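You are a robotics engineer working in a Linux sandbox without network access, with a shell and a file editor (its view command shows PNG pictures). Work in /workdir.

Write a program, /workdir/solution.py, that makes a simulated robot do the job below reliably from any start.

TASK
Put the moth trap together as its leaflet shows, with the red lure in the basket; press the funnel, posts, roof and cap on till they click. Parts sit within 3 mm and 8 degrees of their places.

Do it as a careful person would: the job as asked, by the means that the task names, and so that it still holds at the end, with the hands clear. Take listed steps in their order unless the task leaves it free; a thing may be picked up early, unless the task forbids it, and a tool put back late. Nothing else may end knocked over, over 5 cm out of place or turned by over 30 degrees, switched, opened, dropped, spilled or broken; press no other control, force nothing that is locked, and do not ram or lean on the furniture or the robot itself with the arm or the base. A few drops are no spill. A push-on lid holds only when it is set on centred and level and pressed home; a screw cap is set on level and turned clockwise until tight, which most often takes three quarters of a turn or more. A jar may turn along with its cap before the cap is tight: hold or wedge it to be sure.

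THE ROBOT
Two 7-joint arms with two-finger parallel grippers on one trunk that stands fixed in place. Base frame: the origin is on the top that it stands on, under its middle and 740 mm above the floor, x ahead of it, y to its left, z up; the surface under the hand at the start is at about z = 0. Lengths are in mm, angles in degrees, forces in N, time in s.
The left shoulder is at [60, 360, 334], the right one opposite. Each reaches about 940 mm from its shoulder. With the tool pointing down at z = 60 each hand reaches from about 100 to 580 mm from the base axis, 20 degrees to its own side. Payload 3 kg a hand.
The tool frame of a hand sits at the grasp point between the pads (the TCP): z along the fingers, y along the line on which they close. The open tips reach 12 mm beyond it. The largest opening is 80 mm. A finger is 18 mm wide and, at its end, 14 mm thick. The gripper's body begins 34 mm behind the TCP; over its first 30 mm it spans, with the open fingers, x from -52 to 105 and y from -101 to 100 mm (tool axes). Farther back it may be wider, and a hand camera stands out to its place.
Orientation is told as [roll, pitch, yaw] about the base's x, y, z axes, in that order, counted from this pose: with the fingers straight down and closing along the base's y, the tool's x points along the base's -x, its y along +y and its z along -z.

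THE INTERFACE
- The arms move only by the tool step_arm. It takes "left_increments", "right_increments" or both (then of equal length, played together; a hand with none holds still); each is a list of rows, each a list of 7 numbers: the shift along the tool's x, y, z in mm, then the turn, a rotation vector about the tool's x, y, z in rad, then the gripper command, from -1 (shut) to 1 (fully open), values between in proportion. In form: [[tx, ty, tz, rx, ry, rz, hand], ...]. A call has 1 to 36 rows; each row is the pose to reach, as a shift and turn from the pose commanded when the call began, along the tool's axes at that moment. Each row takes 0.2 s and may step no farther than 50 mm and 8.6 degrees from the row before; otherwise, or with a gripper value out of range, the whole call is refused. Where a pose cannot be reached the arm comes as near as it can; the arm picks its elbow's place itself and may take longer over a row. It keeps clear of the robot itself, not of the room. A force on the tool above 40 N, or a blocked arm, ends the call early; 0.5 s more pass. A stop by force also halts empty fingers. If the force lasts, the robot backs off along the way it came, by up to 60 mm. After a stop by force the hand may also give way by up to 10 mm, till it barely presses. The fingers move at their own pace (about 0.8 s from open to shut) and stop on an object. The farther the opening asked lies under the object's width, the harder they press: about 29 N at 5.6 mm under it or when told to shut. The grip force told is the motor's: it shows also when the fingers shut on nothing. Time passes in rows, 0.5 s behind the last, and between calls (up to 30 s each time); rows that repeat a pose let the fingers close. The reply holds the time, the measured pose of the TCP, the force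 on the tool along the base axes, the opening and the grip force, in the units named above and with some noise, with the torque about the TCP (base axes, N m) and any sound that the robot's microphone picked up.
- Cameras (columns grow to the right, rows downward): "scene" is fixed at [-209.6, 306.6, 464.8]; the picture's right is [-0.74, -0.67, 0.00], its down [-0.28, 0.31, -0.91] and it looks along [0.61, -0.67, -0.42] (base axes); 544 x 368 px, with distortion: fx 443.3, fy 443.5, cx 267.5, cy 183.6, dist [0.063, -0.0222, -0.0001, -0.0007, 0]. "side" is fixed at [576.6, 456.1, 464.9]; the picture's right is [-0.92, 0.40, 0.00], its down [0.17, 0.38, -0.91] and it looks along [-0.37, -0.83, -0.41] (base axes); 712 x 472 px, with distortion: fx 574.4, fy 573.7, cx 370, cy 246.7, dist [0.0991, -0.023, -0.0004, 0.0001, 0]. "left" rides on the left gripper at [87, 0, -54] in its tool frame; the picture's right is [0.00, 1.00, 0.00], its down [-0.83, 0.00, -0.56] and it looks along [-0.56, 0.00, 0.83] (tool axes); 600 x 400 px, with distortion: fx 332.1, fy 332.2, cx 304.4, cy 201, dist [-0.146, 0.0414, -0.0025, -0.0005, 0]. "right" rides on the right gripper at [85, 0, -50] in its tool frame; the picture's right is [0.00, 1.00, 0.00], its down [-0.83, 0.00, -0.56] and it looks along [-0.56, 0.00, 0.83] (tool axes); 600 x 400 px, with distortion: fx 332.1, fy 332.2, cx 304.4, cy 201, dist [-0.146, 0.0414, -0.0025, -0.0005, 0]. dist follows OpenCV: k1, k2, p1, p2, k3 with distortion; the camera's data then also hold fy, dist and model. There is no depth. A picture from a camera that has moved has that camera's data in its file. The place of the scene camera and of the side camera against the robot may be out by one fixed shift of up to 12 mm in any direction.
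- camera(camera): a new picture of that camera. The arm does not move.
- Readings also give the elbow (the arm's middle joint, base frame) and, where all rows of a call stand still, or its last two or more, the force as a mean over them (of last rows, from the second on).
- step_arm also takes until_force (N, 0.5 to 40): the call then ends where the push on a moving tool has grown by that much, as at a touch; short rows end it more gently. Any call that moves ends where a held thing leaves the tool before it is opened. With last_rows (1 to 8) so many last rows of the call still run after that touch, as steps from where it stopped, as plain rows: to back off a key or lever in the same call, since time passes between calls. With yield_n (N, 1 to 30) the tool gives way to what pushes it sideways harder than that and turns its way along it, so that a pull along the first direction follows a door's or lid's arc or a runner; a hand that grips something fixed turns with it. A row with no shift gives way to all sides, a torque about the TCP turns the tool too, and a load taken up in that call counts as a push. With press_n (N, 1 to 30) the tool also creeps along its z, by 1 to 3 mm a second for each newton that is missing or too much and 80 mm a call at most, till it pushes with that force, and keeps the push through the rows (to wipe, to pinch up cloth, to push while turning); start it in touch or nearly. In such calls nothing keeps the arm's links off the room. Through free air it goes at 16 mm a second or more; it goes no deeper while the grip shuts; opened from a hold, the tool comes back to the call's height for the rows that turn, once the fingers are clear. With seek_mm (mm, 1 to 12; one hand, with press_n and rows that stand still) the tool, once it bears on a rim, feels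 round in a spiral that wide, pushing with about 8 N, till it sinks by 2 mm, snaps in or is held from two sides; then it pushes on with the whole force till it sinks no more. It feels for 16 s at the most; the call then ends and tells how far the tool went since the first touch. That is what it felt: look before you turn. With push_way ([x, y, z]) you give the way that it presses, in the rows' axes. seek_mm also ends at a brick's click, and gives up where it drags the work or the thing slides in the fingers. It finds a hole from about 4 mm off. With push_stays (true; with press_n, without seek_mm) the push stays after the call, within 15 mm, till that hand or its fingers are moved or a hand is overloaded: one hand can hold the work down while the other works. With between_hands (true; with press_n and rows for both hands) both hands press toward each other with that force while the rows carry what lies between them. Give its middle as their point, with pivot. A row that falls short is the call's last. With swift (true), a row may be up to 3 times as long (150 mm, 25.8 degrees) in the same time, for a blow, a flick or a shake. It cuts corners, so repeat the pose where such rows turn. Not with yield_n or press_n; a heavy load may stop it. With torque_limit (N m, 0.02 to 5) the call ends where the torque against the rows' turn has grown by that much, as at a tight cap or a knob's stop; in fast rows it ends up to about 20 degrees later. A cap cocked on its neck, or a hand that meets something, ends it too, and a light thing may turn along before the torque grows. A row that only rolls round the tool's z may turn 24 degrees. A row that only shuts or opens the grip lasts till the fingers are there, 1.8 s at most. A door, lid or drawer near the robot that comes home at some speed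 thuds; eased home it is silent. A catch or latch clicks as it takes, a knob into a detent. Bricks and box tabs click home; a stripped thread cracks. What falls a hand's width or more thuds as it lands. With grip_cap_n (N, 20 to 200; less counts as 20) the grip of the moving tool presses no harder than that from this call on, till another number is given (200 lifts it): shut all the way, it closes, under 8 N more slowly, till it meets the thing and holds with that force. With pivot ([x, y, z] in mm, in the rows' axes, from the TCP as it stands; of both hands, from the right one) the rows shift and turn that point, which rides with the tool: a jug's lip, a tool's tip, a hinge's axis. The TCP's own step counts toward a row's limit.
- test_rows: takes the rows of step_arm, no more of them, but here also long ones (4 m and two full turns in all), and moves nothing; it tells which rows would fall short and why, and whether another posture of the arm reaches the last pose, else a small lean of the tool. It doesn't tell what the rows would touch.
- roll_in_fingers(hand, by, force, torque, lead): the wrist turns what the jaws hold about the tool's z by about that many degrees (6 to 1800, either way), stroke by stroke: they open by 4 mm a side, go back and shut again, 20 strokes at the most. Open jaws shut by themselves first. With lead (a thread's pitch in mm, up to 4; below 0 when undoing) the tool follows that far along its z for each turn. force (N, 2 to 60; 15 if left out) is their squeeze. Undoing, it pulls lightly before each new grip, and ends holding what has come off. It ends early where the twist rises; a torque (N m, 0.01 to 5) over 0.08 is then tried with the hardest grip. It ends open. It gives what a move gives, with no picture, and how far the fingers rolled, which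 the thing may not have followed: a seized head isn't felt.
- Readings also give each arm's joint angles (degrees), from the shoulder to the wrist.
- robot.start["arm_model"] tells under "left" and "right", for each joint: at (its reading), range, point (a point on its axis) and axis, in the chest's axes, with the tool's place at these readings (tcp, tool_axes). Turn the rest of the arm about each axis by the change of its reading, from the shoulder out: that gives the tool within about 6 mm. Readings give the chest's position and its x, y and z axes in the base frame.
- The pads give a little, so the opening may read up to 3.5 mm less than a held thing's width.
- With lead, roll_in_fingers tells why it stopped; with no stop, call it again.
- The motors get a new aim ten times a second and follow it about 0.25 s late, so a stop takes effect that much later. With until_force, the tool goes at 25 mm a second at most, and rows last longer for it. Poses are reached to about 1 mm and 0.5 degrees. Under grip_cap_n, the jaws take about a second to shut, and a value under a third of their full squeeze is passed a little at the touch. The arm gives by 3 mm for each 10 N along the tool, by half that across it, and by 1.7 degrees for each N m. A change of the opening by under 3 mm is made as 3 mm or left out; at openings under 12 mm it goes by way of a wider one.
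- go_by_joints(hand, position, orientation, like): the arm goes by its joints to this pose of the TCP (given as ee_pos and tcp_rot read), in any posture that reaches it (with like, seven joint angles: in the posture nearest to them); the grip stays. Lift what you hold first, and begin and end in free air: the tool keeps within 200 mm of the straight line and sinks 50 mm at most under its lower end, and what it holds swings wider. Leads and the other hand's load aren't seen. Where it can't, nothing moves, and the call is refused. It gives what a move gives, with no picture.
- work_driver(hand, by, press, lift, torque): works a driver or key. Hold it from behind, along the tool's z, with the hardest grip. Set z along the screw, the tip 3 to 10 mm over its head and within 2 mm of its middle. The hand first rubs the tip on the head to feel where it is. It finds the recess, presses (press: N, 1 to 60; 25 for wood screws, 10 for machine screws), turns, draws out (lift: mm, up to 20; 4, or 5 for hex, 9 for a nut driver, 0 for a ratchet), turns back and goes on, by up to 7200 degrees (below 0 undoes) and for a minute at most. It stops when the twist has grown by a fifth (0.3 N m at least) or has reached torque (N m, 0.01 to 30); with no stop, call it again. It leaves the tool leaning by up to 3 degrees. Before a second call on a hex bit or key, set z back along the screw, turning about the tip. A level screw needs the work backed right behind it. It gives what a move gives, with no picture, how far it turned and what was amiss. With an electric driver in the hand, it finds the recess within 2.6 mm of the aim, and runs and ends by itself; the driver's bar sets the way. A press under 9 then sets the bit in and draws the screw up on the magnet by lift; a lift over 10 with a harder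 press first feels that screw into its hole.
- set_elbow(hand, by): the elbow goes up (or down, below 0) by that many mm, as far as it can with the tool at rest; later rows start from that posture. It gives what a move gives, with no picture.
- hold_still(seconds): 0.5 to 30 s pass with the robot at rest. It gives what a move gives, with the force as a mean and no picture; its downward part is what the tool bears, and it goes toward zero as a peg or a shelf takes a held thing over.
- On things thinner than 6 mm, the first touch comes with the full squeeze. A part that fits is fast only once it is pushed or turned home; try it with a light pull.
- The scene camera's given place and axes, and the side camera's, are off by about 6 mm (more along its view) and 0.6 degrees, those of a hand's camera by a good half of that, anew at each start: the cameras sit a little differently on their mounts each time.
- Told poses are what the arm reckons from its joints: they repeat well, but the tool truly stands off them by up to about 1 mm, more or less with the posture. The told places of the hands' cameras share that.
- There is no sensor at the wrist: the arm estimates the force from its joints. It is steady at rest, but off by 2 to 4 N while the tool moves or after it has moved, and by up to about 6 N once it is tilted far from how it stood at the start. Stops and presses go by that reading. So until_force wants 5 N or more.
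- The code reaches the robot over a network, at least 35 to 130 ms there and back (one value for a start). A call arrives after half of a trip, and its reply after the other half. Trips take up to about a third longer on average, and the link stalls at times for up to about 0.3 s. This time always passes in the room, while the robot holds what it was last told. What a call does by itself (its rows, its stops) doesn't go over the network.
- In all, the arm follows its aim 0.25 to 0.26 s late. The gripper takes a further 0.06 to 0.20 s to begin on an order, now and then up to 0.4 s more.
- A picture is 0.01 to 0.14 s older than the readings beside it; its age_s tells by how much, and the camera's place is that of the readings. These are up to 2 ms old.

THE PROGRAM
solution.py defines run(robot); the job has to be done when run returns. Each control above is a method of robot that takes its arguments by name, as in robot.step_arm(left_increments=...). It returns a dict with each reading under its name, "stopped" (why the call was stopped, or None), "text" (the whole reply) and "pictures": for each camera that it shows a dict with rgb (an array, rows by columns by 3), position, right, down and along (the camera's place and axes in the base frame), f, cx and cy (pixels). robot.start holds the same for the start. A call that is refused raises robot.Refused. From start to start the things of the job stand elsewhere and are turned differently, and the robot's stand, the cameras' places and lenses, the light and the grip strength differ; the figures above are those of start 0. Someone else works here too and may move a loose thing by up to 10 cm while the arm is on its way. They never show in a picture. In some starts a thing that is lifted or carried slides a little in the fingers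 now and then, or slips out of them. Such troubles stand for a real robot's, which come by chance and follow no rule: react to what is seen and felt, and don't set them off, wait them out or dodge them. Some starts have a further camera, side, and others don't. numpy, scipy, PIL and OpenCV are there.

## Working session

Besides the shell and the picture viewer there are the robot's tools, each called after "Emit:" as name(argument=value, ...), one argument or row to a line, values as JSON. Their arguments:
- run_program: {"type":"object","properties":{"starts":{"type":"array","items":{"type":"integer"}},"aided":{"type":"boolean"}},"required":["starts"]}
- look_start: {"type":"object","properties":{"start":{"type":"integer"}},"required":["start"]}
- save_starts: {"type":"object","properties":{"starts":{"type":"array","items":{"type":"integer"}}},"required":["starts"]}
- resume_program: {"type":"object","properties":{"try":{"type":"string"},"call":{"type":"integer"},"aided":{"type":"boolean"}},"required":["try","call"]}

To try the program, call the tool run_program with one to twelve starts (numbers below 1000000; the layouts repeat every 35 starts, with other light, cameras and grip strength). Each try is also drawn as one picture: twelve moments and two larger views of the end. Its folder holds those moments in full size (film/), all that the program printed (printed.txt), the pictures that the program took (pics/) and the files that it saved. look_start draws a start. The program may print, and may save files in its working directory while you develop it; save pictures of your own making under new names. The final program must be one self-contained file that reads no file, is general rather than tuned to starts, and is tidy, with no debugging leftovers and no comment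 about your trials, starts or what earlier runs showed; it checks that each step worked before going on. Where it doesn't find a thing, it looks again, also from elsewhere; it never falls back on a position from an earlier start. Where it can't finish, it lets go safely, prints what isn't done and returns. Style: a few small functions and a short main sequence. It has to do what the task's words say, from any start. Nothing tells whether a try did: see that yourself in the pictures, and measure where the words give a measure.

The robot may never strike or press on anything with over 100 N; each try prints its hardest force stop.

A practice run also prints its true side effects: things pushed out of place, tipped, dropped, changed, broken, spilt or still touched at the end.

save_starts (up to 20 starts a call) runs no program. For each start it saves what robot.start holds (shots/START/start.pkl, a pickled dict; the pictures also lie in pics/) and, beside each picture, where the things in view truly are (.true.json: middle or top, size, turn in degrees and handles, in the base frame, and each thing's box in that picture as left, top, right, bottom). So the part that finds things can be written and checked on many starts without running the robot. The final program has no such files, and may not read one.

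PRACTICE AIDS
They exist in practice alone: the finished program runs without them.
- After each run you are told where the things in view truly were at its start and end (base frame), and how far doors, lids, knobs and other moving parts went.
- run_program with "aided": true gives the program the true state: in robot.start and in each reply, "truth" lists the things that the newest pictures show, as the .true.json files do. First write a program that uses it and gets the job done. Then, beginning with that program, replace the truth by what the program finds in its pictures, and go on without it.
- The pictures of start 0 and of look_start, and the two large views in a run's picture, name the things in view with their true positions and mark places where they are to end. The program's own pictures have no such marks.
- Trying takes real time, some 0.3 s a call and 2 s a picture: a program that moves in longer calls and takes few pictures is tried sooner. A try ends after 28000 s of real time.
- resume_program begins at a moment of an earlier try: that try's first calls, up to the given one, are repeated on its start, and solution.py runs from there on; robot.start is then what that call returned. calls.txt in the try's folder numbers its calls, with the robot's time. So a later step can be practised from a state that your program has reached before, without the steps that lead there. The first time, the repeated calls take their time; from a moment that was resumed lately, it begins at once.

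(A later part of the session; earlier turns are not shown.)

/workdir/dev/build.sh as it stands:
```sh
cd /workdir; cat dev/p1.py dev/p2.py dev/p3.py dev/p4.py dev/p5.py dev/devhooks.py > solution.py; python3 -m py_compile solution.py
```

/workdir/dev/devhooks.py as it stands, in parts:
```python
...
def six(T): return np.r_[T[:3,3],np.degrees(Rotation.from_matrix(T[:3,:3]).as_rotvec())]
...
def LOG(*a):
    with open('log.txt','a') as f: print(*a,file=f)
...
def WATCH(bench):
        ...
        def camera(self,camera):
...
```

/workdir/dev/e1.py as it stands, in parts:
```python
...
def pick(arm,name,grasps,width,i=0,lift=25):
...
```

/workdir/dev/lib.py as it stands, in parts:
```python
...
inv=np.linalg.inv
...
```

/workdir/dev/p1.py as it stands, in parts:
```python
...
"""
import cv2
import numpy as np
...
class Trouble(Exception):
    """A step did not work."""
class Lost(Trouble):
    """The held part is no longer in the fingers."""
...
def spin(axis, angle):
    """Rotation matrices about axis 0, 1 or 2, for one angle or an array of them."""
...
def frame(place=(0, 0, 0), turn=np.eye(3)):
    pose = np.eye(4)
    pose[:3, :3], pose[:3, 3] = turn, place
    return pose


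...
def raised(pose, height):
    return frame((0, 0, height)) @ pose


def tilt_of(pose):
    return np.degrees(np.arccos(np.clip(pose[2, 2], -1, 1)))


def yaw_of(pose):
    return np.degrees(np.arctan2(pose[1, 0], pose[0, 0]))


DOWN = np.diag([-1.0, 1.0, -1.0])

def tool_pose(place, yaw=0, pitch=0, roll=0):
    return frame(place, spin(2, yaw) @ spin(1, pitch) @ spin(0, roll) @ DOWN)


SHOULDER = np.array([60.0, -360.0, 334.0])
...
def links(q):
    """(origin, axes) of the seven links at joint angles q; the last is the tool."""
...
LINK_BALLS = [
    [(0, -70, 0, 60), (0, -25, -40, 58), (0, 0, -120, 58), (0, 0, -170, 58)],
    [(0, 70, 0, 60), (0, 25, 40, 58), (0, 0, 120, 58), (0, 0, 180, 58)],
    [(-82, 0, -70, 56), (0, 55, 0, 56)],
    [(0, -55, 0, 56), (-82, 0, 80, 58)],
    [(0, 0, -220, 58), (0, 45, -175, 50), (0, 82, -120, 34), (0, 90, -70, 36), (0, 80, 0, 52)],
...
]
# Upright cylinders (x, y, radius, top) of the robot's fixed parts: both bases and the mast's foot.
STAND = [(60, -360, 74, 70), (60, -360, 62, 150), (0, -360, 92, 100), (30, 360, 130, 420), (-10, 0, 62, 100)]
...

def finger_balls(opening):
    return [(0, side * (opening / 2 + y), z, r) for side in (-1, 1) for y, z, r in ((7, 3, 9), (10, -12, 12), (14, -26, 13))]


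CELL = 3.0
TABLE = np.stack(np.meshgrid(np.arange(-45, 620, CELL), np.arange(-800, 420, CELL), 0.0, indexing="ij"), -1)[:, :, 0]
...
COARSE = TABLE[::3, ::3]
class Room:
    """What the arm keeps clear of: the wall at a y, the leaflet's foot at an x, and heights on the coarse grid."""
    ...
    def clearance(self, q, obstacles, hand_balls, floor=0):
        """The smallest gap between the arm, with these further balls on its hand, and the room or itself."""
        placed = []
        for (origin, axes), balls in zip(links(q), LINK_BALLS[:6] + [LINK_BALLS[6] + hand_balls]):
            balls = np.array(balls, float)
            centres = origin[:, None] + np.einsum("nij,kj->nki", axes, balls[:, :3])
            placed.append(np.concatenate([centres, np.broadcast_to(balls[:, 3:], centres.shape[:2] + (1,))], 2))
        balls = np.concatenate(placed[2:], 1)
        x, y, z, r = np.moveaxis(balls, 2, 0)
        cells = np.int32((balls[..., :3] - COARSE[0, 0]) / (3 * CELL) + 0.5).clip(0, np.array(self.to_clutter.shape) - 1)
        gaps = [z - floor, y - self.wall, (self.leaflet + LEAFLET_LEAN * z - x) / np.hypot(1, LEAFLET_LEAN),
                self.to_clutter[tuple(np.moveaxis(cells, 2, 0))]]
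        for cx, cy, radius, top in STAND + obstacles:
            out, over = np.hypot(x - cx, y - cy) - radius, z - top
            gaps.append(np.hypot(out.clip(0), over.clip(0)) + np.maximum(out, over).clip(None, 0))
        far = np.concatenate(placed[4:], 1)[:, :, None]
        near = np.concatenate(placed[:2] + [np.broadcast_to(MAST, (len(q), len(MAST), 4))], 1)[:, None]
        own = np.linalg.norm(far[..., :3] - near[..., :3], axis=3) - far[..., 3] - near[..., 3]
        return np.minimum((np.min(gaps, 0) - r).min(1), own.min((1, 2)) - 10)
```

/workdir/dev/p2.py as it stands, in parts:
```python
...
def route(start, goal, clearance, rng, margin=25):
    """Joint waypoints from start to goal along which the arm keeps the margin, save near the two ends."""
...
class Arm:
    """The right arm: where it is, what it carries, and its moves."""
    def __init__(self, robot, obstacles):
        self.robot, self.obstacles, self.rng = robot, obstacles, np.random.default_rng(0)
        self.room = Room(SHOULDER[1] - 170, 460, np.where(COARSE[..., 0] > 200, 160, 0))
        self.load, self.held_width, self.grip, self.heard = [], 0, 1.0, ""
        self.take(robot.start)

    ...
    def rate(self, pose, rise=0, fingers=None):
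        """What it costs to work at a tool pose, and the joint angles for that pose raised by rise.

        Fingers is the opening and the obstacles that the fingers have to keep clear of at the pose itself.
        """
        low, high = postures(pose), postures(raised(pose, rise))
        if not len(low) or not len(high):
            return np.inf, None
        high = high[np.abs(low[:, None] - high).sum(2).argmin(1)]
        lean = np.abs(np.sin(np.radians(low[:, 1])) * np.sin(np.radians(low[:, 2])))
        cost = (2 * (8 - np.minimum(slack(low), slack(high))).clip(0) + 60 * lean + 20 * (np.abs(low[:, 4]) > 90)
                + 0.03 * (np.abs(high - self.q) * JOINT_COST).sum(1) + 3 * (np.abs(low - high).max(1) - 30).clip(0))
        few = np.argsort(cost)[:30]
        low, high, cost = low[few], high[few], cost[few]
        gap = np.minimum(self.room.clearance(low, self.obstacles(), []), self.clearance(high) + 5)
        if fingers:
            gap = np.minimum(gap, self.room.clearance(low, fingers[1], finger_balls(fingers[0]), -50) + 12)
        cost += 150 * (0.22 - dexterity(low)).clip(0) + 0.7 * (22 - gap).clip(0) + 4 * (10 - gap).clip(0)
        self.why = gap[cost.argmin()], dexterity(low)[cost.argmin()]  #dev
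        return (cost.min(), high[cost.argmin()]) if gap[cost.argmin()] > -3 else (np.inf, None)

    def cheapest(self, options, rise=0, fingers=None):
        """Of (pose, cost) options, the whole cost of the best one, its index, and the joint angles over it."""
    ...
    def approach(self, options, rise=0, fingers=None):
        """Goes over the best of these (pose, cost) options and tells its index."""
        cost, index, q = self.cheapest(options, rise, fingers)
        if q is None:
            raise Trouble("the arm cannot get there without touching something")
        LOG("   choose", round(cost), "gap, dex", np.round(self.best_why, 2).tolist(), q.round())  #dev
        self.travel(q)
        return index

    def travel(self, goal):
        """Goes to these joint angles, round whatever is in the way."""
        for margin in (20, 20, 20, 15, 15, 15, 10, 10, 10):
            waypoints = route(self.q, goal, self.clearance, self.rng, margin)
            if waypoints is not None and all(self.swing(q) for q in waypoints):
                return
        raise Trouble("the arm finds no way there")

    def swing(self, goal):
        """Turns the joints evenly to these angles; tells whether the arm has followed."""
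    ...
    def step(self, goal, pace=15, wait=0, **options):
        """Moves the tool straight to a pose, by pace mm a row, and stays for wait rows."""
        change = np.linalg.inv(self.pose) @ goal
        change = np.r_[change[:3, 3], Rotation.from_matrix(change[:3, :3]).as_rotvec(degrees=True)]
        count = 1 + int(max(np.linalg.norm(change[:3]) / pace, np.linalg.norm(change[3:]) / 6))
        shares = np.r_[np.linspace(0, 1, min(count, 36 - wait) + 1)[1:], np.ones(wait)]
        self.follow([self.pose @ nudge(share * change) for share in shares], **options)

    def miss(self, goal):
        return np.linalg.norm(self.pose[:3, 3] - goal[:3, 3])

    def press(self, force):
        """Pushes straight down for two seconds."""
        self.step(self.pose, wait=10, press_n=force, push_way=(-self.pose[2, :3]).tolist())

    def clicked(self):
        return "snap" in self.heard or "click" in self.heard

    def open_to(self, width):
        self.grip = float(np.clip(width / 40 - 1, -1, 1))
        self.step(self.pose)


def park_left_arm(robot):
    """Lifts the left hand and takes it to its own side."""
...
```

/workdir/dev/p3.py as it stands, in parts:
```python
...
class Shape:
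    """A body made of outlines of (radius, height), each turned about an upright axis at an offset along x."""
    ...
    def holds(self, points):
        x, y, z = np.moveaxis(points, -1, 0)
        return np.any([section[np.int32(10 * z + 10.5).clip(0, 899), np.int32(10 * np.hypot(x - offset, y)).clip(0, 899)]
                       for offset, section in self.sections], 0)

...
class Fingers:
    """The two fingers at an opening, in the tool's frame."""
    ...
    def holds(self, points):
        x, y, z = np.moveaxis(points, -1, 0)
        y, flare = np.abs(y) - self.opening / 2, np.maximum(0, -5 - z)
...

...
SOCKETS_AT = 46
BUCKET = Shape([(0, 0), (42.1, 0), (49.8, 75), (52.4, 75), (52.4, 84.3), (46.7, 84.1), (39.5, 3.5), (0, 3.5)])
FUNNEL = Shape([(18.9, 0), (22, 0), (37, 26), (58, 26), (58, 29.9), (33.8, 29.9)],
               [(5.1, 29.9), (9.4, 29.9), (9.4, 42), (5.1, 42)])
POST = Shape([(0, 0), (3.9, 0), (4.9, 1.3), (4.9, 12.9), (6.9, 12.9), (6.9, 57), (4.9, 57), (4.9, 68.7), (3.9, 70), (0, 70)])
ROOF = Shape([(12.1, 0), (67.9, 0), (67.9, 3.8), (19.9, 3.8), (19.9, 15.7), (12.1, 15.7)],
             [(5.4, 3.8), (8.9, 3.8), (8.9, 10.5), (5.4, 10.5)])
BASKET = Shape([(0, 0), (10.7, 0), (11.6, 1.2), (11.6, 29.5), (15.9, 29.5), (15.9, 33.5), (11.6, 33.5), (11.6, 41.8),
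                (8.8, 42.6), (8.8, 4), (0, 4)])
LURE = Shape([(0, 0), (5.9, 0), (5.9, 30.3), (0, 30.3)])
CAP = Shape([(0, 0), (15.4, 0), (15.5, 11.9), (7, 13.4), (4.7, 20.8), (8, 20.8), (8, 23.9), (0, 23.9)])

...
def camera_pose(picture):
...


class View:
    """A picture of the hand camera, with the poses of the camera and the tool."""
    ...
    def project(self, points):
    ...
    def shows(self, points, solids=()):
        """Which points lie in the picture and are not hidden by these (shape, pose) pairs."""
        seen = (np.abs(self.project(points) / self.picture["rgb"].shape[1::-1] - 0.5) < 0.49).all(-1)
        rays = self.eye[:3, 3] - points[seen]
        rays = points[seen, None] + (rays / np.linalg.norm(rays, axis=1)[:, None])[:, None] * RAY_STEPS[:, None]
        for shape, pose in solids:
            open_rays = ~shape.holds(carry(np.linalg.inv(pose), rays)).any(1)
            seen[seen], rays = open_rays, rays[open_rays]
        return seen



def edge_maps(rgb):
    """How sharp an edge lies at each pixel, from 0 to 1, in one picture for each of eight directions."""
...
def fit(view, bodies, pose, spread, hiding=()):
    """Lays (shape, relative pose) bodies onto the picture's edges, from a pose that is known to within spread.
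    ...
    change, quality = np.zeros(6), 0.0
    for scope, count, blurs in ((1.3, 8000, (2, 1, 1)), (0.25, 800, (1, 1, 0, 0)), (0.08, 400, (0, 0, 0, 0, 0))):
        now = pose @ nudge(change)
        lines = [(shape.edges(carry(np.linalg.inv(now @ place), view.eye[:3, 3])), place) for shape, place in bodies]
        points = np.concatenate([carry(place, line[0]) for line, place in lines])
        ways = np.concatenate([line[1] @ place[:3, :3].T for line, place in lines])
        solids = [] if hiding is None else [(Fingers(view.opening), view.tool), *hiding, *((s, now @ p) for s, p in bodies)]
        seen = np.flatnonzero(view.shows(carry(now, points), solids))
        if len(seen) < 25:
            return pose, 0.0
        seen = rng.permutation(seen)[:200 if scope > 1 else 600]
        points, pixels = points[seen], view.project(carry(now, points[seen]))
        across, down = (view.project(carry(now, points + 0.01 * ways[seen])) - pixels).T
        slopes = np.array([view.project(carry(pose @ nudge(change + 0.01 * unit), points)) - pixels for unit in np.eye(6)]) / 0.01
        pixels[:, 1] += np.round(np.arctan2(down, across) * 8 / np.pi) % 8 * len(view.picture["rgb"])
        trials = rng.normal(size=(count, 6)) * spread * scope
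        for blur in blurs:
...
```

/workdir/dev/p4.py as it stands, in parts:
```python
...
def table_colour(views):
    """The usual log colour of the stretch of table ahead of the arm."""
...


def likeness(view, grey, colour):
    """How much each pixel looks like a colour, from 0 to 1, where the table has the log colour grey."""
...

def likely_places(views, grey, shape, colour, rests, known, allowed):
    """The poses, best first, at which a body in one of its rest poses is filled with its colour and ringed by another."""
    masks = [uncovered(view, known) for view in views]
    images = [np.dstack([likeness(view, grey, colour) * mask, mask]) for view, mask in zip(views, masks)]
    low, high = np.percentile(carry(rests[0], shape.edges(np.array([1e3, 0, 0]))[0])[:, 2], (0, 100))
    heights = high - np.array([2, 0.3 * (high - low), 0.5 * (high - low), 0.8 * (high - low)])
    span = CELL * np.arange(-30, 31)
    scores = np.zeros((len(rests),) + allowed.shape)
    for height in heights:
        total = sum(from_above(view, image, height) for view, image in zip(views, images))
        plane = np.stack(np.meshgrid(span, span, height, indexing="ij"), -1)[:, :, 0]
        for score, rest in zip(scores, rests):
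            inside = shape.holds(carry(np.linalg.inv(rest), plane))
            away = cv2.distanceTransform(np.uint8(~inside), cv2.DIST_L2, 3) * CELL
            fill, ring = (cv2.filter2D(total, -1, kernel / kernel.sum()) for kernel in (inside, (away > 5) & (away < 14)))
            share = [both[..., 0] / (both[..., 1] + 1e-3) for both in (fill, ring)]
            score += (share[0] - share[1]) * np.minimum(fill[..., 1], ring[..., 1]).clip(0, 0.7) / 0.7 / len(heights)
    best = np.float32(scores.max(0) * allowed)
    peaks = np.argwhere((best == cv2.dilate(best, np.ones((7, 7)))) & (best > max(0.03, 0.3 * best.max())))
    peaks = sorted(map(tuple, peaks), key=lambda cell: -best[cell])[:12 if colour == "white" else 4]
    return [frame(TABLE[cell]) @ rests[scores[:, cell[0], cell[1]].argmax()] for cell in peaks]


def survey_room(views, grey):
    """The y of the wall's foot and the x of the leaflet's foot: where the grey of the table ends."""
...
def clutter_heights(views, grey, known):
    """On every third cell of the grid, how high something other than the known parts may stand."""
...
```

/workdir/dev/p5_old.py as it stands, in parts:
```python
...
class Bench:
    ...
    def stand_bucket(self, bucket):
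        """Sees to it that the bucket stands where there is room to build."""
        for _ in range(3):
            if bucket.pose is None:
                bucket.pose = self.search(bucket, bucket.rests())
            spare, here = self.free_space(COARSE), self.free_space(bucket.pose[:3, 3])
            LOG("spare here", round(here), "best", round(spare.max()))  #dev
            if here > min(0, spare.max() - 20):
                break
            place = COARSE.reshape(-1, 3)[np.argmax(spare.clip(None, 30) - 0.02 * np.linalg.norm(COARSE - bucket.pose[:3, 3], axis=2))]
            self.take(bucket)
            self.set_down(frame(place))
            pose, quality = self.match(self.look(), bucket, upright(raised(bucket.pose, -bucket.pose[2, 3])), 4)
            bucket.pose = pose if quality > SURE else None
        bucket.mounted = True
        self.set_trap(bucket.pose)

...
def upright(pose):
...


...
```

View /workdir/v/a.png

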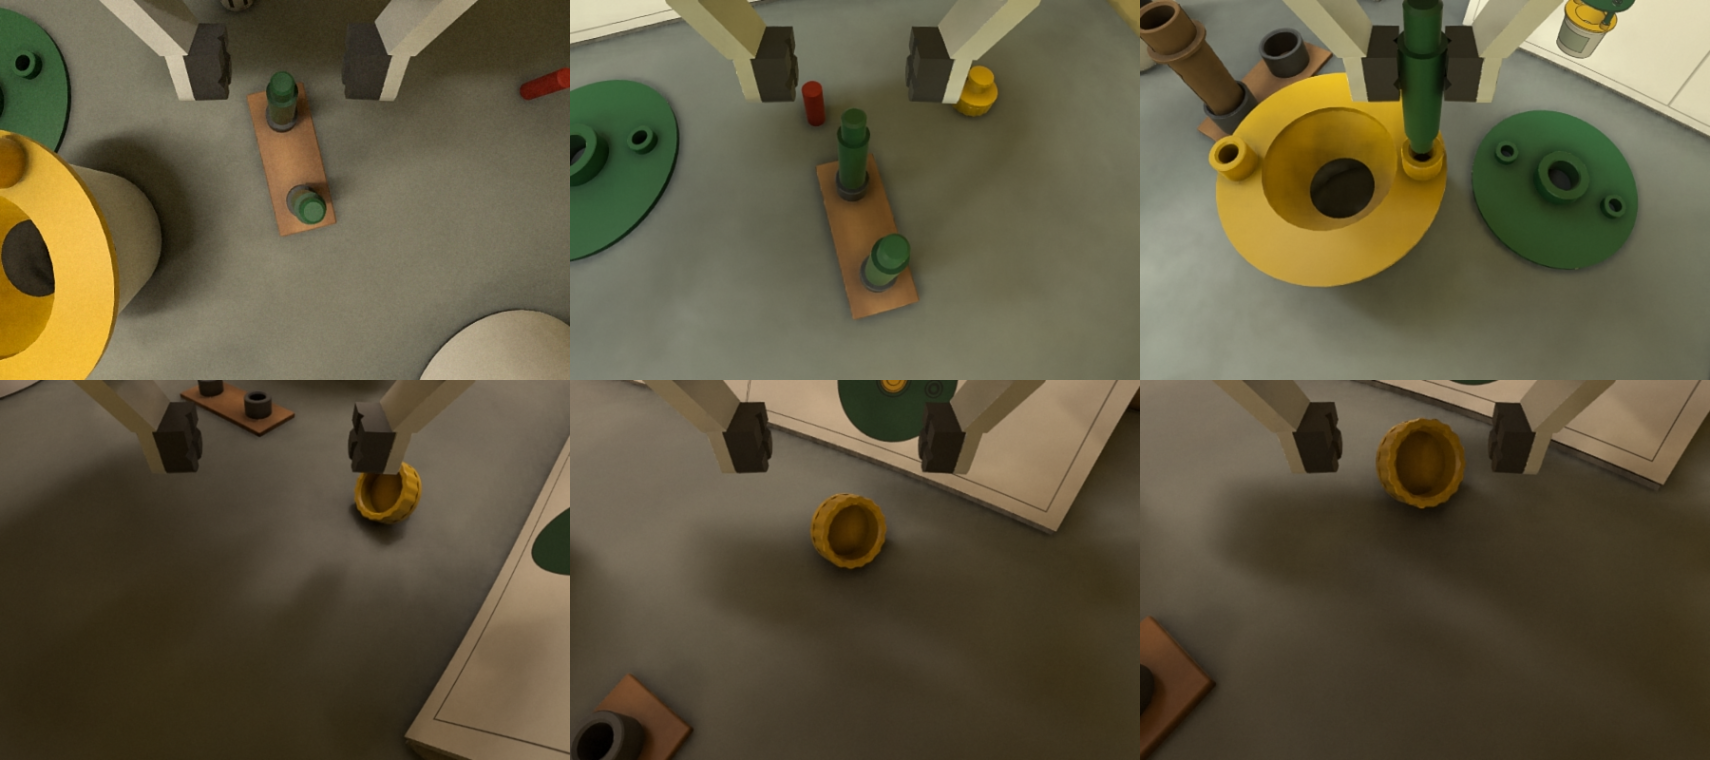

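```bash
cd /workdir && sed -n '/===== second post/,/===== roof/p' runs/013_start122/log.txt | cut -c1-150 | head -12; python3 - <<'EOF'
s=open('dev/p1.py').read()
s=s.replace('''        far = np.concatenate(placed[4:], 1)[:, :, None]
''','''        far = np.concatenate(placed[4:] + [place(*chain[6], HAND_GUARD)], 1)[:, :, None]
''').replace('''        placed = []
        for (origin, axes), balls in zip(links(q), LINK_BALLS[:6] + [LINK_BALLS[6] + hand_balls]):
            balls = np.array(balls, float)
            centres = origin[:, None] + np.einsum("nij,kj->nki", axes, balls[:, :3])
            placed.append(np.concatenate([centres, np.broadcast_to(balls[:, 3:], centres.shape[:2] + (1,))], 2))
''','''        chain = links(q)
        placed = [place_balls(*link, balls) for link, balls in zip(chain, LINK_BALLS[:6] + [LINK_BALLS[6] + hand_balls])]
''').replace("[place(*chain[6]","[place_balls(*chain[6]").replace('''def finger_balls(opening):''','''def place_balls(origin, axes, balls):
    balls = np.array(balls, float)
    centres = origin[:, None] + np.einsum("nij,kj->nki", axes, balls[:, :3])
    return np.concatenate([centres, np.broadcast_to(balls[:, 3:], centres.shape[:2] + (1,))], 2)


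def finger_balls(opening):''').replace('''# Upright cylinders (x, y, radius, top) of the robot's fixed''','''# The wider berth that the controller keeps between the hand's ends and the robot's body.
HAND_GUARD = [(0, y, z, r) for y in (-80, 80) for z, r in ((-56, 55), (-92, 61))]
# Upright cylinders (x, y, radius, top) of the robot's fixed''')
s=s.replace('''DOWN = np.diag''','''def slid(pose, toward):
    """A pose, shifted along the table and turned about the upright so that it comes nearest to another."""
    return frame((*toward[:2, 3], pose[2, 3]), spin(2, yaw_of(toward @ np.linalg.inv(pose))) @ pose[:3, :3])


DOWN = np.diag''')
open('dev/p1.py','w').write(s)

s=open('dev/p2.py').read()
s=s.replace('''self.load, self.held_width, self.grip, self.heard = [], 0, 1.0, ""''','''self.load, self.held_width, self.grip, self.heard, self.shunned = [], 0, 1.0, "", []''')
s=s.replace('''        few = np.argsort(cost)[:30]
''','''        for q in self.shunned:
            cost += 25 * (np.abs(high - q).max(1) < 20)
        few = np.argsort(cost)[:30]
''')
s=s.replace('''        cost, index, q = self.cheapest(options, rise, fingers)
        if q is None:
            raise Trouble("the arm cannot get there without touching something")
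        LOG("   choose", round(cost), "gap, dex", np.round(self.best_why, 2).tolist(), q.round())  #dev
        self.travel(q)
        return index
''','''        for _ in range(3):
            cost, index, q = self.cheapest(options, rise, fingers)
            if q is None:
                break
            LOG("   choose", round(cost), "gap, dex", np.round(self.best_why, 2).tolist(), q.round())  #dev
            if self.travel(q):
                return index
            self.shunned.append(q)
        raise Trouble("the arm cannot get there without touching something")
''')
s=s.replace('''        """Goes to these joint angles, round whatever is in the way."""
        for margin in (20, 20, 20, 15, 15, 15, 10, 10, 10):
            waypoints = route(self.q, goal, self.clearance, self.rng, margin)
            if waypoints is not None and all(self.swing(q) for q in waypoints):
                return
        raise Trouble("the arm finds no way there")
''','''        """Goes to these joint angles, round whatever is in the way; tells whether the arm has got there."""
        for margin in (20, 20, 15, 15, 10, 10):
            waypoints = route(self.q, goal, self.clearance, self.rng, margin)
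            if waypoints is not None and all(self.swing(q) for q in waypoints):
                return True
        return False
''')
s=s.replace('''    def press(self, force):
        """Pushes straight down for two seconds."""
        self.step(self.pose, wait=10, press_n=force, push_way=(-self.pose[2, :3]).tolist())''','''    def press(self, force, **options):
        """Pushes straight down for two seconds."""
        self.step(self.pose, wait=10, press_n=force, push_way=(-self.pose[2, :3]).tolist(), **options)''')
open('dev/p2.py','w').write(s)

s=open('dev/p3.py').read()
s=s.replace("CAP = Shape([(0, 0), (15.4, 0),","CAP = Shape([(0, 10), (12, 10), (12, 0), (15.4, 0),").replace("if len(seen) < 25:","if len(seen) < 15:").replace("        return seen\n\n\n\n","        return seen\n\n\n")
open('dev/p3.py','w').write(s)

s=open('dev/p4.py').read()
s=s.replace('''def likely_places(views, grey, shape, colour, rests, known, allowed):
    """The poses, best first, at which a body in one of its rest poses is filled with its colour and ringed by another."""
''','''def likely_places(views, grey, shape, colour, rest, known, allowed):
    """The poses, best first, at which a body in a rest pose, turned any way, is filled with its colour and ringed by another."""
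    rests = [frame(turn=spin(2, turn)) @ rest for turn in range(0, 360, 20 if lying(rest) else 360)]
''').replace("rests[0], shape","rest, shape").replace("for score, rest in zip(scores, rests):","for score, turned in zip(scores, rests):").replace("np.linalg.inv(rest), plane","np.linalg.inv(turned), plane")
open('dev/p4.py','w').write(s)
s=open('dev/p1.py').read()
s=s.replace('''def slid(pose''','''def lying(pose):
    return 45 < tilt_of(pose) < 160


def slid(pose''')
open('dev/p1.py','w').write(s)
EOF
cat > dev/p5.py <<'EOF'


# ---------------------------------------------------------------- the job

ALL_ROUND = range(0, 360, 15)
# Places of the tool (x, y, z), yaw and pitch from which the hand camera sees the table.
OUTLOOKS = [((400, -400, 380), 0, 40), ((330, -300, 340), 0, 50), ((430, -220, 380), 0, 25),
            ((340, -100, 380), 20, 42), ((420, 0, 380), 20, 28), ((260, 80, 380), 55, 40)]
# Changes of these, for looking behind things.
DETOURS = [((0, 0, 0), 0, 0), ((110, 40, -30), 0, 15), ((-30, -90, -60), -15, 0)]
HOVER = 50
SURE = 0.27


def fingertip(tool):
    """The height of the lowest corner of the fingers at a tool pose."""
    return tool[2, 3] - np.abs(tool[2, :3]) @ (9, 0, 12)


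def level_jaws(tool):
    return abs(tool[2, 1]) < 0.15


class Part:
    """A part of the trap: how it looks, where it is gripped, where it belongs, and where it is now.

    The fingers close on a width, at a distance off the part's axis, with their tips at a height over its foot.
    The foot of the part meets the trap at the height rim, slides in freely down to tight, and ends at its seat.
    After a fall it may rest at one of the tilts.
    """

    def __init__(self, name, shape, colour, width, off, tips, seat, rim, tight, clicks, tilts):
        self.name, self.shape, self.colour, self.clicks, self.tilts = name, shape, colour, clicks, tilts
        self.width, self.off, self.tips, self.opening = width, off, tips, min(width + 22, 80)
        self.seat, self.rim, self.tight = frame(seat), rim, tight
        self.pose, self.placed, self.fallen, self.not_at = None, False, False, []
        self.sure = 0.19 if colour == "green" else SURE

    def rest(self, tilt=0):
        """Its pose, with its middle over the origin, when it rests on the table at this tilt."""
        turned = frame(turn=spin(1, tilt))
        return frame(-self.middle(turned) * (1, 1, 0) - (0, 0, self.bottom(turned))) @ turned

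    def bottom(self, pose):
        return min(pose[2, 3] + z * pose[2, 2] - r * np.hypot(*pose[2, :2]) for r, z in self.shape.outlines[0][1])

    def middle(self, pose):
        return carry(pose, (0, 0, self.shape.height / 2))

    def grips(self, pose):
        """The tool poses, in the part's frame, by which it can be taken from this pose, each with a cost."""
        if self.shape is BUCKET:
            turns = [(around, yaw, 0) for around in ALL_ROUND for yaw in (90, 270)]
        elif self.shape is FUNNEL:
            turns = [(around, yaw + skew, abs(skew) / 4) for around in (0, 180) for yaw in (90, 270) for skew in range(-60, 61, 20)]
        elif self.shape is ROOF:
            turns = [(0, yaw + skew, 0) for yaw in (0, 180) for skew in range(-45, 46, 15)]
        else:
            turns = [(0, yaw, 0) for yaw in ALL_ROUND]
        grips = []
        for (around, yaw, cost), pitch in product(turns, range(-180, 180, 12)):
            height = self.tips + spin(1, abs(pitch))[0] @ (12, 0, 9) if abs(pitch) < 100 else 3
            tool = pose @ frame(turn=spin(2, around)) @ tool_pose((self.off, 0, height), yaw, pitch)
            if tool[2, 2] < -0.47 and (level_jaws(tool) or tilt_of(pose) < 45):
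                lift = max(0, self.bottom(pose) + 1.5 - fingertip(tool))
                grips.append((frame((0, 0, -0.7 * lift)) @ np.linalg.inv(pose) @ raised(tool, lift), cost + 0.35 * min(abs(pitch), 100)))
        return grips

    def low(self, hold):
        """How low its foot gets on the trap while it is so held: the fingers cannot follow the lure into the basket."""
        return self.rim + 5 - fingertip(np.linalg.inv(hold)) if self.shape is LURE else self.seat[2, 3]

    def over_seat(self, trap, foot):
        """Its pose over its place on the trap, with its foot at this height."""
        return trap @ frame((*self.seat[:2, 3], foot))

    def body(self):
        return self.shape, self.pose

    def cylinders(self):
        """Upright cylinders (x, y, radius, top) that cover the part."""
        radius, height = self.shape.radius, self.shape.height
        if tilt_of(self.pose) > 10:
            return [(x, y, r, z + r) for x, y, z, r in self.balls(self.pose)]
        steps = {ROOF: [(0, radius, 4), (0, 20, height), (SOCKETS_AT, 9, 12), (-SOCKETS_AT, 9, 12)]}.get(self.shape, [(0, radius, height)])
        return [(*carry(self.pose, (x, 0, 0))[:2], r, self.pose[2, 3] + top) for x, r, top in steps]

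    def balls(self, pose):
        """Balls (x, y, z, radius) that cover the part at a pose."""
        radius = min(self.shape.radius, 16)
        ring = spin(2, np.arange(0, 360, 30 if radius < self.shape.radius else 360)) @ (self.shape.radius - radius, 0, 0)
        return [(*carry(pose, spot + (0, 0, z)), radius) for spot in ring for z in np.arange(min(radius, 8), self.shape.height, 1.6 * radius)]


def trap_parts():
    """The parts in the order of the leaflet."""
    return [Part("bucket", BUCKET, "white", 6, 49.3, 64, (0, 0, 0), 0, 0, False, (0, 82)),
            Part("funnel", FUNNEL, "yellow", 18, SOCKETS_AT, 31.3, (0, 0, 58.6), 84.3, 60, True, (0,)),
            Part("first post", POST, "green", 14, 0, 38, (SOCKETS_AT, 0, 88.7), 100.6, 90.5, True, (90,)),
            Part("second post", POST, "green", 14, 0, 38, (-SOCKETS_AT, 0, 88.7), 100.6, 90.5, True, (90,)),
            Part("roof", ROOF, "green", 39.5, 0, 5.3, (0, 0, 146), 158.7, 147.5, True, (0,)),
            Part("basket", BASKET, "white", 22, 0, 34.5, (0, 0, 132.7), 161.7, 161, False, (0, 82, 180)),
            Part("red lure", LURE, "red", 11, 0, 17, (0, 0, 137), 175.3, 137, False, (0, 90)),
            Part("cap", CAP, "yellow", 30, 0, 2.5, (0, 0, 167.3), 175.3, 169, True, (0, 90, 122, 180))]


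class Bench:
    """The work place: the arm, its camera, the parts, and the trap that grows out of them."""

    def __init__(self, robot):
        self.robot, self.parts = robot, trap_parts()
        self.held = self.hold = self.trap = self.grey = None
        self.arm = Arm(robot, self.obstacles)
        self.mount = self.told_mount = np.linalg.inv(self.arm.pose) @ camera_pose(robot.start["pictures"]["right"])

    def others(self, *but):
        return [part for part in self.parts if part.pose is not None and part is not self.held and part not in but]

    def obstacles(self, *but):
        return [cylinder for part in self.others(*but) for cylinder in part.cylinders()]

    def built(self):
        return [part for part in self.parts if part.placed]

    def hiding(self, view, *but):
        """The bodies, other than these parts and what is fast to them, that may hide something in this view."""
        but = [*but, *(self.built() if any(part.placed for part in but) else [])]
        return [part.body() for part in self.others(*but)] + ([(self.held.shape, view.tool @ self.hold)] if self.held else [])

    def deck(self):
        """The height and the radius of the flat top of the trap, as far as it is built."""
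        shapes = [part.shape for part in self.built()]
        return (149.8, ROOF.radius) if ROOF in shapes else (88.5, FUNNEL.radius) if FUNNEL in shapes else (3.5, 40)

    # ------------------------------------------------------------ looking

    def look(self):
        picture = self.robot.camera(camera="right")["pictures"]["right"]
        self.arm.pose = camera_pose(picture) @ np.linalg.inv(self.told_mount)
        return View(picture, self.arm.pose @ self.mount, self.arm.pose, self.arm.opening)

    def look_round(self, shift=(0, 0, 0), turn=0, lean=0):
        """Views from all the outlooks that the arm can get to."""
        views = []
        for place, yaw, pitch in OUTLOOKS[::-1 if self.arm.pose[1, 3] > -150 else 1]:
            _, q = self.arm.rate(tool_pose(np.add(place, shift), yaw + turn, pitch + lean))
            if q is not None and self.arm.travel(q):
                views.append(self.look())
        return views

    def calibrate(self, views):
        """Finds how the camera sits on the hand from where it sees the finger pads."""
        fits = [fit(view, [(Fingers(view.opening), np.eye(4))], view.tool, (4, 4, 4, 0.15, 0.15, 0.15), None) for view in views]
        errors = np.array([np.linalg.inv(pose) @ view.tool for view, (pose, quality) in zip(views, fits) if quality > 0.55])
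        if not len(errors):
            raise Trouble("the camera does not see the fingers")
        self.mount = frame(np.median(errors[:, :3, 3], 0), Rotation.from_matrix(errors[:, :3, :3]).mean().as_matrix()) @ self.told_mount
        LOG("calibration", six(self.mount @ np.linalg.inv(self.told_mount)), [round(float(q), 2) for _, q in fits])  #dev
        for view in views:
            view.eye = view.tool @ self.mount

    def survey(self):
        """Looks over the table for the parts and for what stands about."""
        self.arm.open_to(80)
        views = self.look_round()
        self.calibrate(views)
        self.grey = table_colour(views)
        wall, leaflet = survey_room(views, self.grey)
        self.arm.room.wall, self.arm.room.leaflet = wall, leaflet
        for part in sorted(self.parts, key=lambda part: -part.shape.radius):
            part.pose = self.spot(part, views, part.sure)
        heights = clutter_heights(views, self.grey, [part.body() for part in self.others()])
        x, y, _ = np.moveaxis(COARSE, 2, 0)
        self.arm.room = Room(wall, leaflet, heights * (x > 170) * (x < leaflet - 15) * (y > wall + 15))
        LOG("room", wall, leaflet)  #dev

    def match(self, view, part, pose, spread, turn=3, tilt=0.3):
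        """The pose of a part in a view, close to the given one, and how sure that is."""
        hiding, middle = self.hiding(view, part), frame(part.middle(pose))
        body = np.linalg.inv(middle) @ pose
        found, quality = fit(view, [(part.shape, body)], middle, (spread, spread, 0.6 + tilt / 3, tilt, tilt, turn), hiding)
        return found @ body, quality * colour_share(view, self.grey, part.shape, part.colour, found @ body, hiding)

    def match_turned(self, view, part, pose, spread):
        """Like match, for a part that may be turned any way about the upright."""
        if lying(pose):
            turns = range(0, 360, 20)
        elif part.shape in (FUNNEL, ROOF):
            turns, pose, spread = range(0, 180, 12), self.match(view, part, pose, spread)[0], 0.3
        else:
            turns = [0]
        middle = frame(part.middle(pose))
        poses = [middle @ frame(turn=spin(2, turn)) @ np.linalg.inv(middle) @ pose for turn in turns]
        return max((self.match(view, part, turned, spread, 6 if len(turns) > 1 else 0.1) for turned in poses), key=lambda result: result[1])

    def rests(self, part):
        """The poses, over the origin, in which a part may be found, each with the cells of the table where it may."""
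        room, (x, y, _) = self.arm.room, np.moveaxis(TABLE, 2, 0)
        table = (x < room.leaflet - 5) & (y > room.wall + 5) & (y < 280)
        for cx, cy, radius, _ in STAND:
            table &= np.hypot(x - cx, y - cy) > radius
        standing = part.seat if part.placed else frame((0, 0, 4 if part.shape is POST else 0))
        rests = [(standing, table)]
        if part.fallen and not part.placed:
            rests += [(part.rest(tilt), table) for tilt in part.tilts if tilt]
            if self.trap is not None and part.shape.radius < 50:
                height, radius = self.deck()
                rests += [(raised(part.rest(tilt), height), np.hypot(x - self.trap[0, 3], y - self.trap[1, 3]) < radius) for tilt in part.tilts]
        return rests

    def spot(self, part, views, sure):
        """Where these views show a part at least so surely, or None."""
        known, found = self.hiding(views[-1], part), []
        for rest, cells in self.rests(part):
            for guess in likely_places(views, self.grey, part.shape, part.colour, rest, known, cells):
                middle = part.middle(guess)
                near = sorted((view for view in views if view.shows(middle[None], [(Fingers(view.opening), view.tool)] + known)[0]),
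                              key=lambda view: np.linalg.norm(view.project(middle) - (300, 170)))[:3]
                results = sorted(((*self.match(view, part, guess, 4, 10), view) for view in near), key=lambda result: -result[1])[:2]
                if results:
                    doubt = 0.05 * sum(np.linalg.norm(middle - place) < 20 for place in part.not_at)
                    found.append((np.mean([result[1] for result in results]) - doubt, slid(guess, results[0][0]), results[0][2]))
        quality, pose, view = max(found, key=lambda result: result[0], default=(0, None, None))
        LOG("   spot", part.name, [(round(float(f[0]), 2), *f[1][:3, 3].round().astype(int).tolist(), round(tilt_of(f[1]))) for f in sorted(found, key=lambda f: -f[0])[:5]])  #dev
        return slid(pose, self.match_turned(view, part, pose, 1)[0]) if quality > sure else None

    def search(self, part):
        """Looks for a part from where the hand is, and then from more and more other places."""
        views = [self.look()]
        pose = self.spot(part, views, part.sure + 0.15)
        for detour in DETOURS:
            if pose is None:
                views += self.look_round(*detour)
                pose = self.spot(part, views, part.sure)
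        if pose is None:
            raise Trouble("the %s is nowhere to be seen" % part.name)
        return pose

    def examine(self, view, part):
        """How a fallen part lies in a close view, and how sure that is. It may lean on something."""
        place = frame(part.middle(part.pose) * (1, 1, 0))
        cell = tuple(np.int32((place[:2, 3] - TABLE[0, 0, :2]) / CELL + 0.5).clip(0, np.array(TABLE.shape[:2]) - 1))
        guesses = [place @ rest for rest, cells in self.rests(part) if cells[cell] and abs(part.bottom(rest) - part.bottom(part.pose)) < 20]
        results = [(part.pose, *self.match(view, part, part.pose, 4, 6), 0.02)]
        results += [(guess, *self.match_turned(view, part, guess, 4), 0) for guess in guesses]
        guess, pose, quality, _ = max(results, key=lambda result: result[2] + result[3])
        leaning, better = self.match(view, part, pose, 3, 5, tilt=7)
        LOG("   examine", [(round(tilt_of(r[1])), round(float(r[2]), 2)) for r in results], "lean", round(tilt_of(leaning)), round(float(better), 2))  #dev
        return (leaning, better) if better > quality + 0.1 else (slid(guess, pose), quality)

    def set_trap(self, pose):
        self.trap = slid(np.eye(4), pose)
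        for part in self.built():
            part.pose = self.trap @ part.seat

    def see_trap(self, view, spread):
        """Measures the trap in a view: its pose there, or None if it is not where it was."""
        built = self.built()
        pose, quality = fit(view, [(part.shape, part.seat) for part in built], self.trap,
                            (spread, spread, 0.7, 0.3, 0.3, spread if len(built) > 1 else 0.001), self.hiding(view, *built))
        LOG("   trap", round(float(quality), 2), six(np.linalg.inv(self.trap) @ pose))  #dev
        if quality < SURE:
            return None
        self.set_trap(pose @ raised(np.eye(4), built[-1].seat[2, 3]))
        return pose

    def see_held(self, view):
        """Measures how the part sits in the fingers. It may have slid down, or turned between the pads."""
        pivot = frame(view.tool[:3, 3], spin(2, yaw_of(view.tool @ frame(turn=spin(2, 90)))))
        body, hiding = np.linalg.inv(pivot) @ view.tool @ self.hold, [part.body() for part in self.others()]
        results = [(*fit(view, [(self.held.shape, body)], pivot, spread, hiding), doubt) for spread, doubt in (
            ((0.3, 0.3, 0.3, 0.2, 0.2, 0.3), 0), ((0.4, 0.6, 4, 5, 1.5, 1), 0.05), ((0.6, 5, 6, 8, 2, 3), 0.16))]
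        pose, _, _ = max(results, key=lambda result: result[1] - result[2])
        LOG("   held", *[x for r in results for x in (round(float(r[1]), 2), six(np.linalg.inv(pivot) @ r[0]))])  #dev
        self.carry(np.linalg.inv(view.tool) @ pose @ body)

    def carry(self, hold):
        self.hold, self.arm.load, self.arm.held_width = hold, self.held.balls(hold), self.held.width

    def height_over_seat(self, part):
        """How far over its seat a picture shows a part that was let go over it; None if it is not there."""
        view, part.placed = self.look(), False
        trap = slid(self.trap, frame(self.trap[:3, 3], part.pose[:3, :3])) if part.shape is FUNNEL else self.see_trap(view, 1.5)
        trap, hiding = self.trap if trap is None else trap, self.hiding(view, part)
        if part.shape is LURE:
            pose, quality = trap @ part.seat, 1
        else:
            spread = (1.5, 1.5, 1.5, 1.5, 1.5, 3) if part.shape is FUNNEL else (0.5, 0.5, 2.5, 1.5, 1.5, 0.5)
            pose, quality = max((fit(view, [(part.shape, np.eye(4))], part.over_seat(trap, foot), spread, hiding)
                                 for foot in np.arange(part.seat[2, 3], part.rim, 7)), key=lambda result: result[1])
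        quality *= colour_share(view, self.grey, part.shape, part.colour, pose, hiding)
        LOG("   seated", round(float(quality), 2), six(np.linalg.inv(trap @ part.seat) @ pose))  #dev
        if quality < part.sure:
            return None
        part.placed = True
        self.set_trap(pose if part.shape is FUNNEL else self.trap)
        return (np.linalg.inv(trap @ part.seat) @ pose)[2, 3]

    # ------------------------------------------------------------ planning

    def site(self, part):
        """The place near a part that is in easy reach and leaves the hand room at the other parts."""
        room = self.arm.room
        places = np.r_[part.middle(part.pose)[None, :2], COARSE[..., :2].reshape(-1, 2)]
        (x, y), reach = places.T, np.linalg.norm(places - SHOULDER[:2], axis=1)
        spare = [reach - 310, 600 - reach, room.leaflet - 85 - x, y - room.wall - 140, x - 190, 90 - y]
        for other in self.others(part):
            outward = other.pose[:2, 3] - SHOULDER[:2]
            leaning = max(0, 320 / np.linalg.norm(outward) - 1) * (other.shape.radius < 50)
            hand = np.linspace(0, 0.7 * leaning * outward, 8) + other.pose[:2, 3]
            need = max(100 if other.shape is POST else 125, other.shape.radius + 68)
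            spare.append(np.linalg.norm(places[:, None] - hand, axis=2).min(1) - need)
        for lowest, need in ((0, 65), (70, 120)):
            clutter = np.r_[COARSE[room.heights > lowest], [(0, 1e4, 0)]]
            spare.append(np.linalg.norm(places[:, None] - clutter[:, :2], axis=2).min(1) - need)
        way = np.linalg.norm(places - places[0], axis=1)
        self.spare = np.min(spare, 0)  #dev
        return frame((*places[np.argmax(np.min(spare, 0).clip(None, 20) - 0.03 * way - 15 * (way > 0))], 0))

    def stopovers(self, part):
        """Poses, each with a cost, in which a part that cannot go straight on the trap may be put down."""
        if part.shape is BUCKET:
            return [(self.site(part), 0)]
        if tilt_of(part.pose) < 45:
            return []
        site, (height, _) = self.site(part), self.deck()
        stops = [] if part.shape is POST else [(site, 50)] + [(self.trap @ frame((0, y, height)), 50) for y in (-46, 46)]
        if tilt_of(part.pose) < 160 and part.shape is CAP:
            return stops
        for turn in range(0, 360, 45):
            pose = site @ frame(turn=spin(2, turn)) @ part.rest(min(tilt for tilt in part.tilts if tilt))
            grips = [(pose @ grip, cost) for grip, cost in part.grips(pose) if grip[2, 2] < -0.47]
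            onward = self.arm.cheapest(grips, HOVER, (part.opening, self.obstacles(part)))[0]
            stops += [(raised(pose, drop), 40 + onward + drop) for drop in (0, 25)]
        return stops

    def plan_stop(self, part, hold, stops):
        """What it costs to put a part so held down at the best of these stopovers, and its pose there."""
        poses = [(stop @ frame(turn=spin(2, turn)), cost) for stop, cost in stops for turn in ALL_ROUND]
        poses = [(pose, cost) for pose, cost in poses if level_jaws(pose @ np.linalg.inv(hold)) and (pose @ np.linalg.inv(hold))[2, 2] < 0.15]
        cost, index, _ = self.arm.cheapest([(pose @ np.linalg.inv(hold), cost) for pose, cost in poses], HOVER, (part.opening, self.obstacles(part)))
        return cost, None if index is None else poses[index][0]

    def plan_turn(self, part, hold):
        """What it costs to put a part so held on the trap, and the turn against the trap that is best for it."""
        if self.trap is None or hold[2, 2] > -0.3:
            return np.inf, None
        turns, low = [frame(turn=spin(2, turn)) for turn in ((0, 180) if part.shape is ROOF else ALL_ROUND)], part.low(hold)
        goals = [(part.over_seat(self.trap, low) @ turn @ np.linalg.inv(hold), 0) for turn in turns]
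        cost, index, _ = self.arm.cheapest(goals, part.rim - low + 40)
        return cost, None if index is None else turns[index]

    def plan_grip(self, part, pose, stops):
        """The best way to take a part from a pose: its cost, the grip, the joint angles over it, and the stopover if any."""
        fingers = (part.opening, self.obstacles(part))
        picks = [(*self.arm.rate(pose @ grip, HOVER, fingers), grip, extra) for grip, extra in part.grips(pose)]
        best, onward = (np.inf, None, None, None), {}
        for cost, q, grip, extra in sorted(picks, key=lambda pick: pick[0] + pick[3]):
            if cost + extra + 3 >= best[0]:
                break
            kind, hold = tuple(grip[:3, :3].round(2).flat if part.shape in (ROOF, FUNNEL) else grip[2].round(2)), np.linalg.inv(grip)
            if kind not in onward:
                direct = self.plan_turn(part, hold)[0] if hold[2, 2] < -0.47 else np.inf
                onward[kind] = min((direct, None), self.plan_stop(part, hold, [stop for stop in stops if stop[1] < direct]), key=lambda way: way[0])
            if cost + extra + onward[kind][0] < best[0]:
                best = (cost + extra + onward[kind][0], grip, q, onward[kind][1])
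        LOG("   plan", np.round(best[0]), *([] if best[1] is None else (six(best[1] @ frame(turn=DOWN)), best[2].round(), best[3] is not None and ("stop", best[3][:3, 3], round(tilt_of(best[3]))))))  #dev
        return best

    # ------------------------------------------------------------ handling

    def reach_round(self, part):
        """Brings the open fingers round a part; gives the pose in which it is to be put down on the way, if any."""
        self.arm.open_to(part.opening)
        for _ in range(8):
            if part.pose is None:
                part.pose = self.search(part)
            poses, stops = [part.pose], self.stopovers(part)
            if lying(part.pose) and part.shape in (POST, LURE):
                poses.append(part.pose @ frame((0, 0, part.shape.height), spin(1, 180)))
            _, grip, q, stop, part.pose = min(((*self.plan_grip(part, pose, stops), pose) for pose in poses), key=lambda plan: plan[0])
            if grip is None:
                part.not_at.append(part.middle(part.pose))
                part.pose = None
            elif self.arm.travel(q) and self.close_in(part, grip):
                return stop
            else:
                self.arm.shunned.append(q)
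        raise Trouble("the fingers do not get round the " + part.name)

    def close_in(self, part, grip):
        """Lowers the open fingers round a part, looking on the way; False if it is not where it was thought to be."""
        arm = self.arm
        for height, leeway in ((18, 15), (0, 3)):
            planned, view = part.pose @ grip, self.look()
            if height and part.fallen:
                pose, quality = self.examine(view, part)
            else:
                pose, quality = self.match_turned(view, part, part.pose, 4) if height else self.match(view, part, part.pose, 1, 1)
                pose = slid(part.pose, pose)
            LOG("   close", part.name, round(float(quality), 2), six(np.linalg.inv(part.pose) @ pose))  #dev
            goal = raised(pose @ grip, height)
            if quality < part.sure:
                part.not_at.append(part.middle(part.pose))
                pose = None
            elif np.linalg.norm((pose @ grip - planned)[:3, 3]) < leeway and (goal[:3, :3] * planned[:3, :3]).sum() > 2.9:
                arm.step(goal, pace=5 if height else 3, until_force=10)
            part.pose = pose
            if pose is None or arm.miss(goal) > 2.5:
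                self.rise(planned)
                return False
        return True

    def take(self, part):
        """Grips a part and lifts it; gives the pose in which it is to be put down on the way, if any."""
        arm, stop = self.arm, self.reach_round(part)
        arm.open_to(0)
        arm.heard, arm.shunned = "", []
        if abs(arm.opening - part.width) > 3.5:
            raise Lost("the fingers missed the " + part.name)
        view = self.look()
        pose, quality = self.match(view, part, part.pose, 1, 2, tilt=2 if part.fallen else 0.3)
        LOG("   gripped", round(float(quality), 2), six(np.linalg.inv(part.pose) @ pose))  #dev
        self.held = part
        self.carry(np.linalg.inv(view.tool) @ pose)
        arm.step(raised(arm.pose, HOVER), pace=8, wait=1)
        return stop

    def rise(self, over):
        """Takes the hand straight up until it hovers over a pose."""
        height = over[2, 3] + HOVER - self.arm.pose[2, 3]
        if height > 3:
            self.arm.step(raised(self.arm.pose, height), pace=10)

    def let_go(self, part):
        """Opens the fingers and takes them up off a part."""
        if self.held:
            part.pose = self.arm.pose @ self.hold
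        self.held, self.arm.load = None, []
        self.arm.open_to(part.opening)
        self.rise(self.arm.pose)

    def set_down(self, part, pose):
        """Puts the held part down at a pose, turned about its own axis as suits the arm, and sees how it stands."""
        arm, (_, pose) = self.arm, self.plan_stop(part, self.hold, [(pose, 0)])
        if pose is None:
            raise Trouble("there is no room to put the %s down" % part.name)
        arm.approach([(pose @ np.linalg.inv(self.hold), 0)], HOVER, (part.opening, self.obstacles()))
        self.see_held(self.look())
        arm.step(raised(pose @ np.linalg.inv(self.hold), 12), pace=8, until_force=10)
        arm.step(raised(pose @ np.linalg.inv(self.hold), -2), pace=2, until_force=5)
        self.let_go(part)
        seen, quality = self.match(self.look(), part, pose, 4)
        LOG("   set down", round(float(quality), 2), six(np.linalg.inv(pose) @ seen))  #dev
        part.pose = slid(pose, seen) if quality > part.sure else None
        part.fallen = part.fallen or part.pose is None

    def stand_bucket(self, bucket):
        """Moves the bucket if there is no room to build where it is; tells whether it stands well."""
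        if bucket.pose is None:
            bucket.pose = self.search(bucket)
        site = self.site(bucket)
        LOG("site", site[:2, 3], "spare here", round(self.spare[0]), "best", round(self.spare.max()))  #dev
        if lying(bucket.pose) or np.linalg.norm((site - bucket.pose)[:2, 3]) > 12:
            self.set_down(bucket, self.take(bucket))
            return False
        bucket.placed = True
        self.set_trap(bucket.pose)
        return True

    def find_trap(self):
        """Looks for the trap after it has been moved."""
        top = [part for part in self.built() if part.shape.radius > 50][-1]
        self.set_trap(self.search(top))

    def bring(self, part):
        """Carries the held part over its place; gives the turn against the trap in which it is to go on."""
        for _ in range(4):
            _, turn = self.plan_turn(part, self.hold)
            if turn is None:
                raise Trouble("the arm does not reach the trap with the " + part.name)
            goal = part.over_seat(self.trap, part.rim + 40) @ turn @ np.linalg.inv(self.hold)
            self.arm.approach([(goal @ frame((-max(0, part.shape.radius - 20), 0, 0)), 0)])
            view = self.look()
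            self.see_held(view)
            if self.see_trap(view, 4) is not None:
                return turn
            self.find_trap()
        raise Trouble("the trap is not to be made out")

    def insert(self, part):
        """Lowers the held part onto its place, feels for the hole if it meets the rim, and pushes it in."""
        arm, turn = self.arm, self.bring(part)
        seen = self.trap

        def goal(foot):
            return frame(part.over_seat(seen, foot)[:3, 3], (self.trap @ turn)[:3, :3]) @ np.linalg.inv(self.hold)

        arm.step(goal(part.rim + 22))
        for _ in range(6):
            for gap in (12, 5):
                arm.step(goal(part.rim + gap), pace=6)
                view = self.look()
                self.see_held(view)
                fresh = self.see_trap(view, 2 if gap > 5 else 1)
                seen = seen if fresh is None else fresh
            LOG("   off", six(np.linalg.inv(goal(part.rim + 5)) @ arm.pose))  #dev
            low = part.low(self.hold)
            arm.step(goal(low - 3), pace=2, until_force=6)
            LOG("   foot", self.foot(), "tight", part.tight)  #dev
            if self.foot() > max(part.tight, low) + 3:
                arm.press(9, seek_mm=3)
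                LOG("   sought", self.foot())  #dev
            if self.foot() < max(part.tight, low) + 3 and self.push_in(part):
                return
            arm.step(raised(arm.pose, part.rim + 12 - self.foot()), pace=6)
        raise Trouble("the %s does not go in" % part.name)

    def foot(self):
        return (self.arm.pose @ self.hold)[2, 3]

    def push_in(self, part):
        """Presses the held part down; tells whether it has gone in."""
        for force in () if part.shape in (FUNNEL, LURE) else (15, 22, 30, 30, 30):
            before = self.foot()
            if self.arm.clicked():
                break
            self.arm.press(force)
            LOG("   pressed", force, self.foot(), "seat", part.seat[2, 3])  #dev
            if before - self.foot() < 0.5 and force == 30 or not part.clicks and self.foot() < part.seat[2, 3] + 2:
                break
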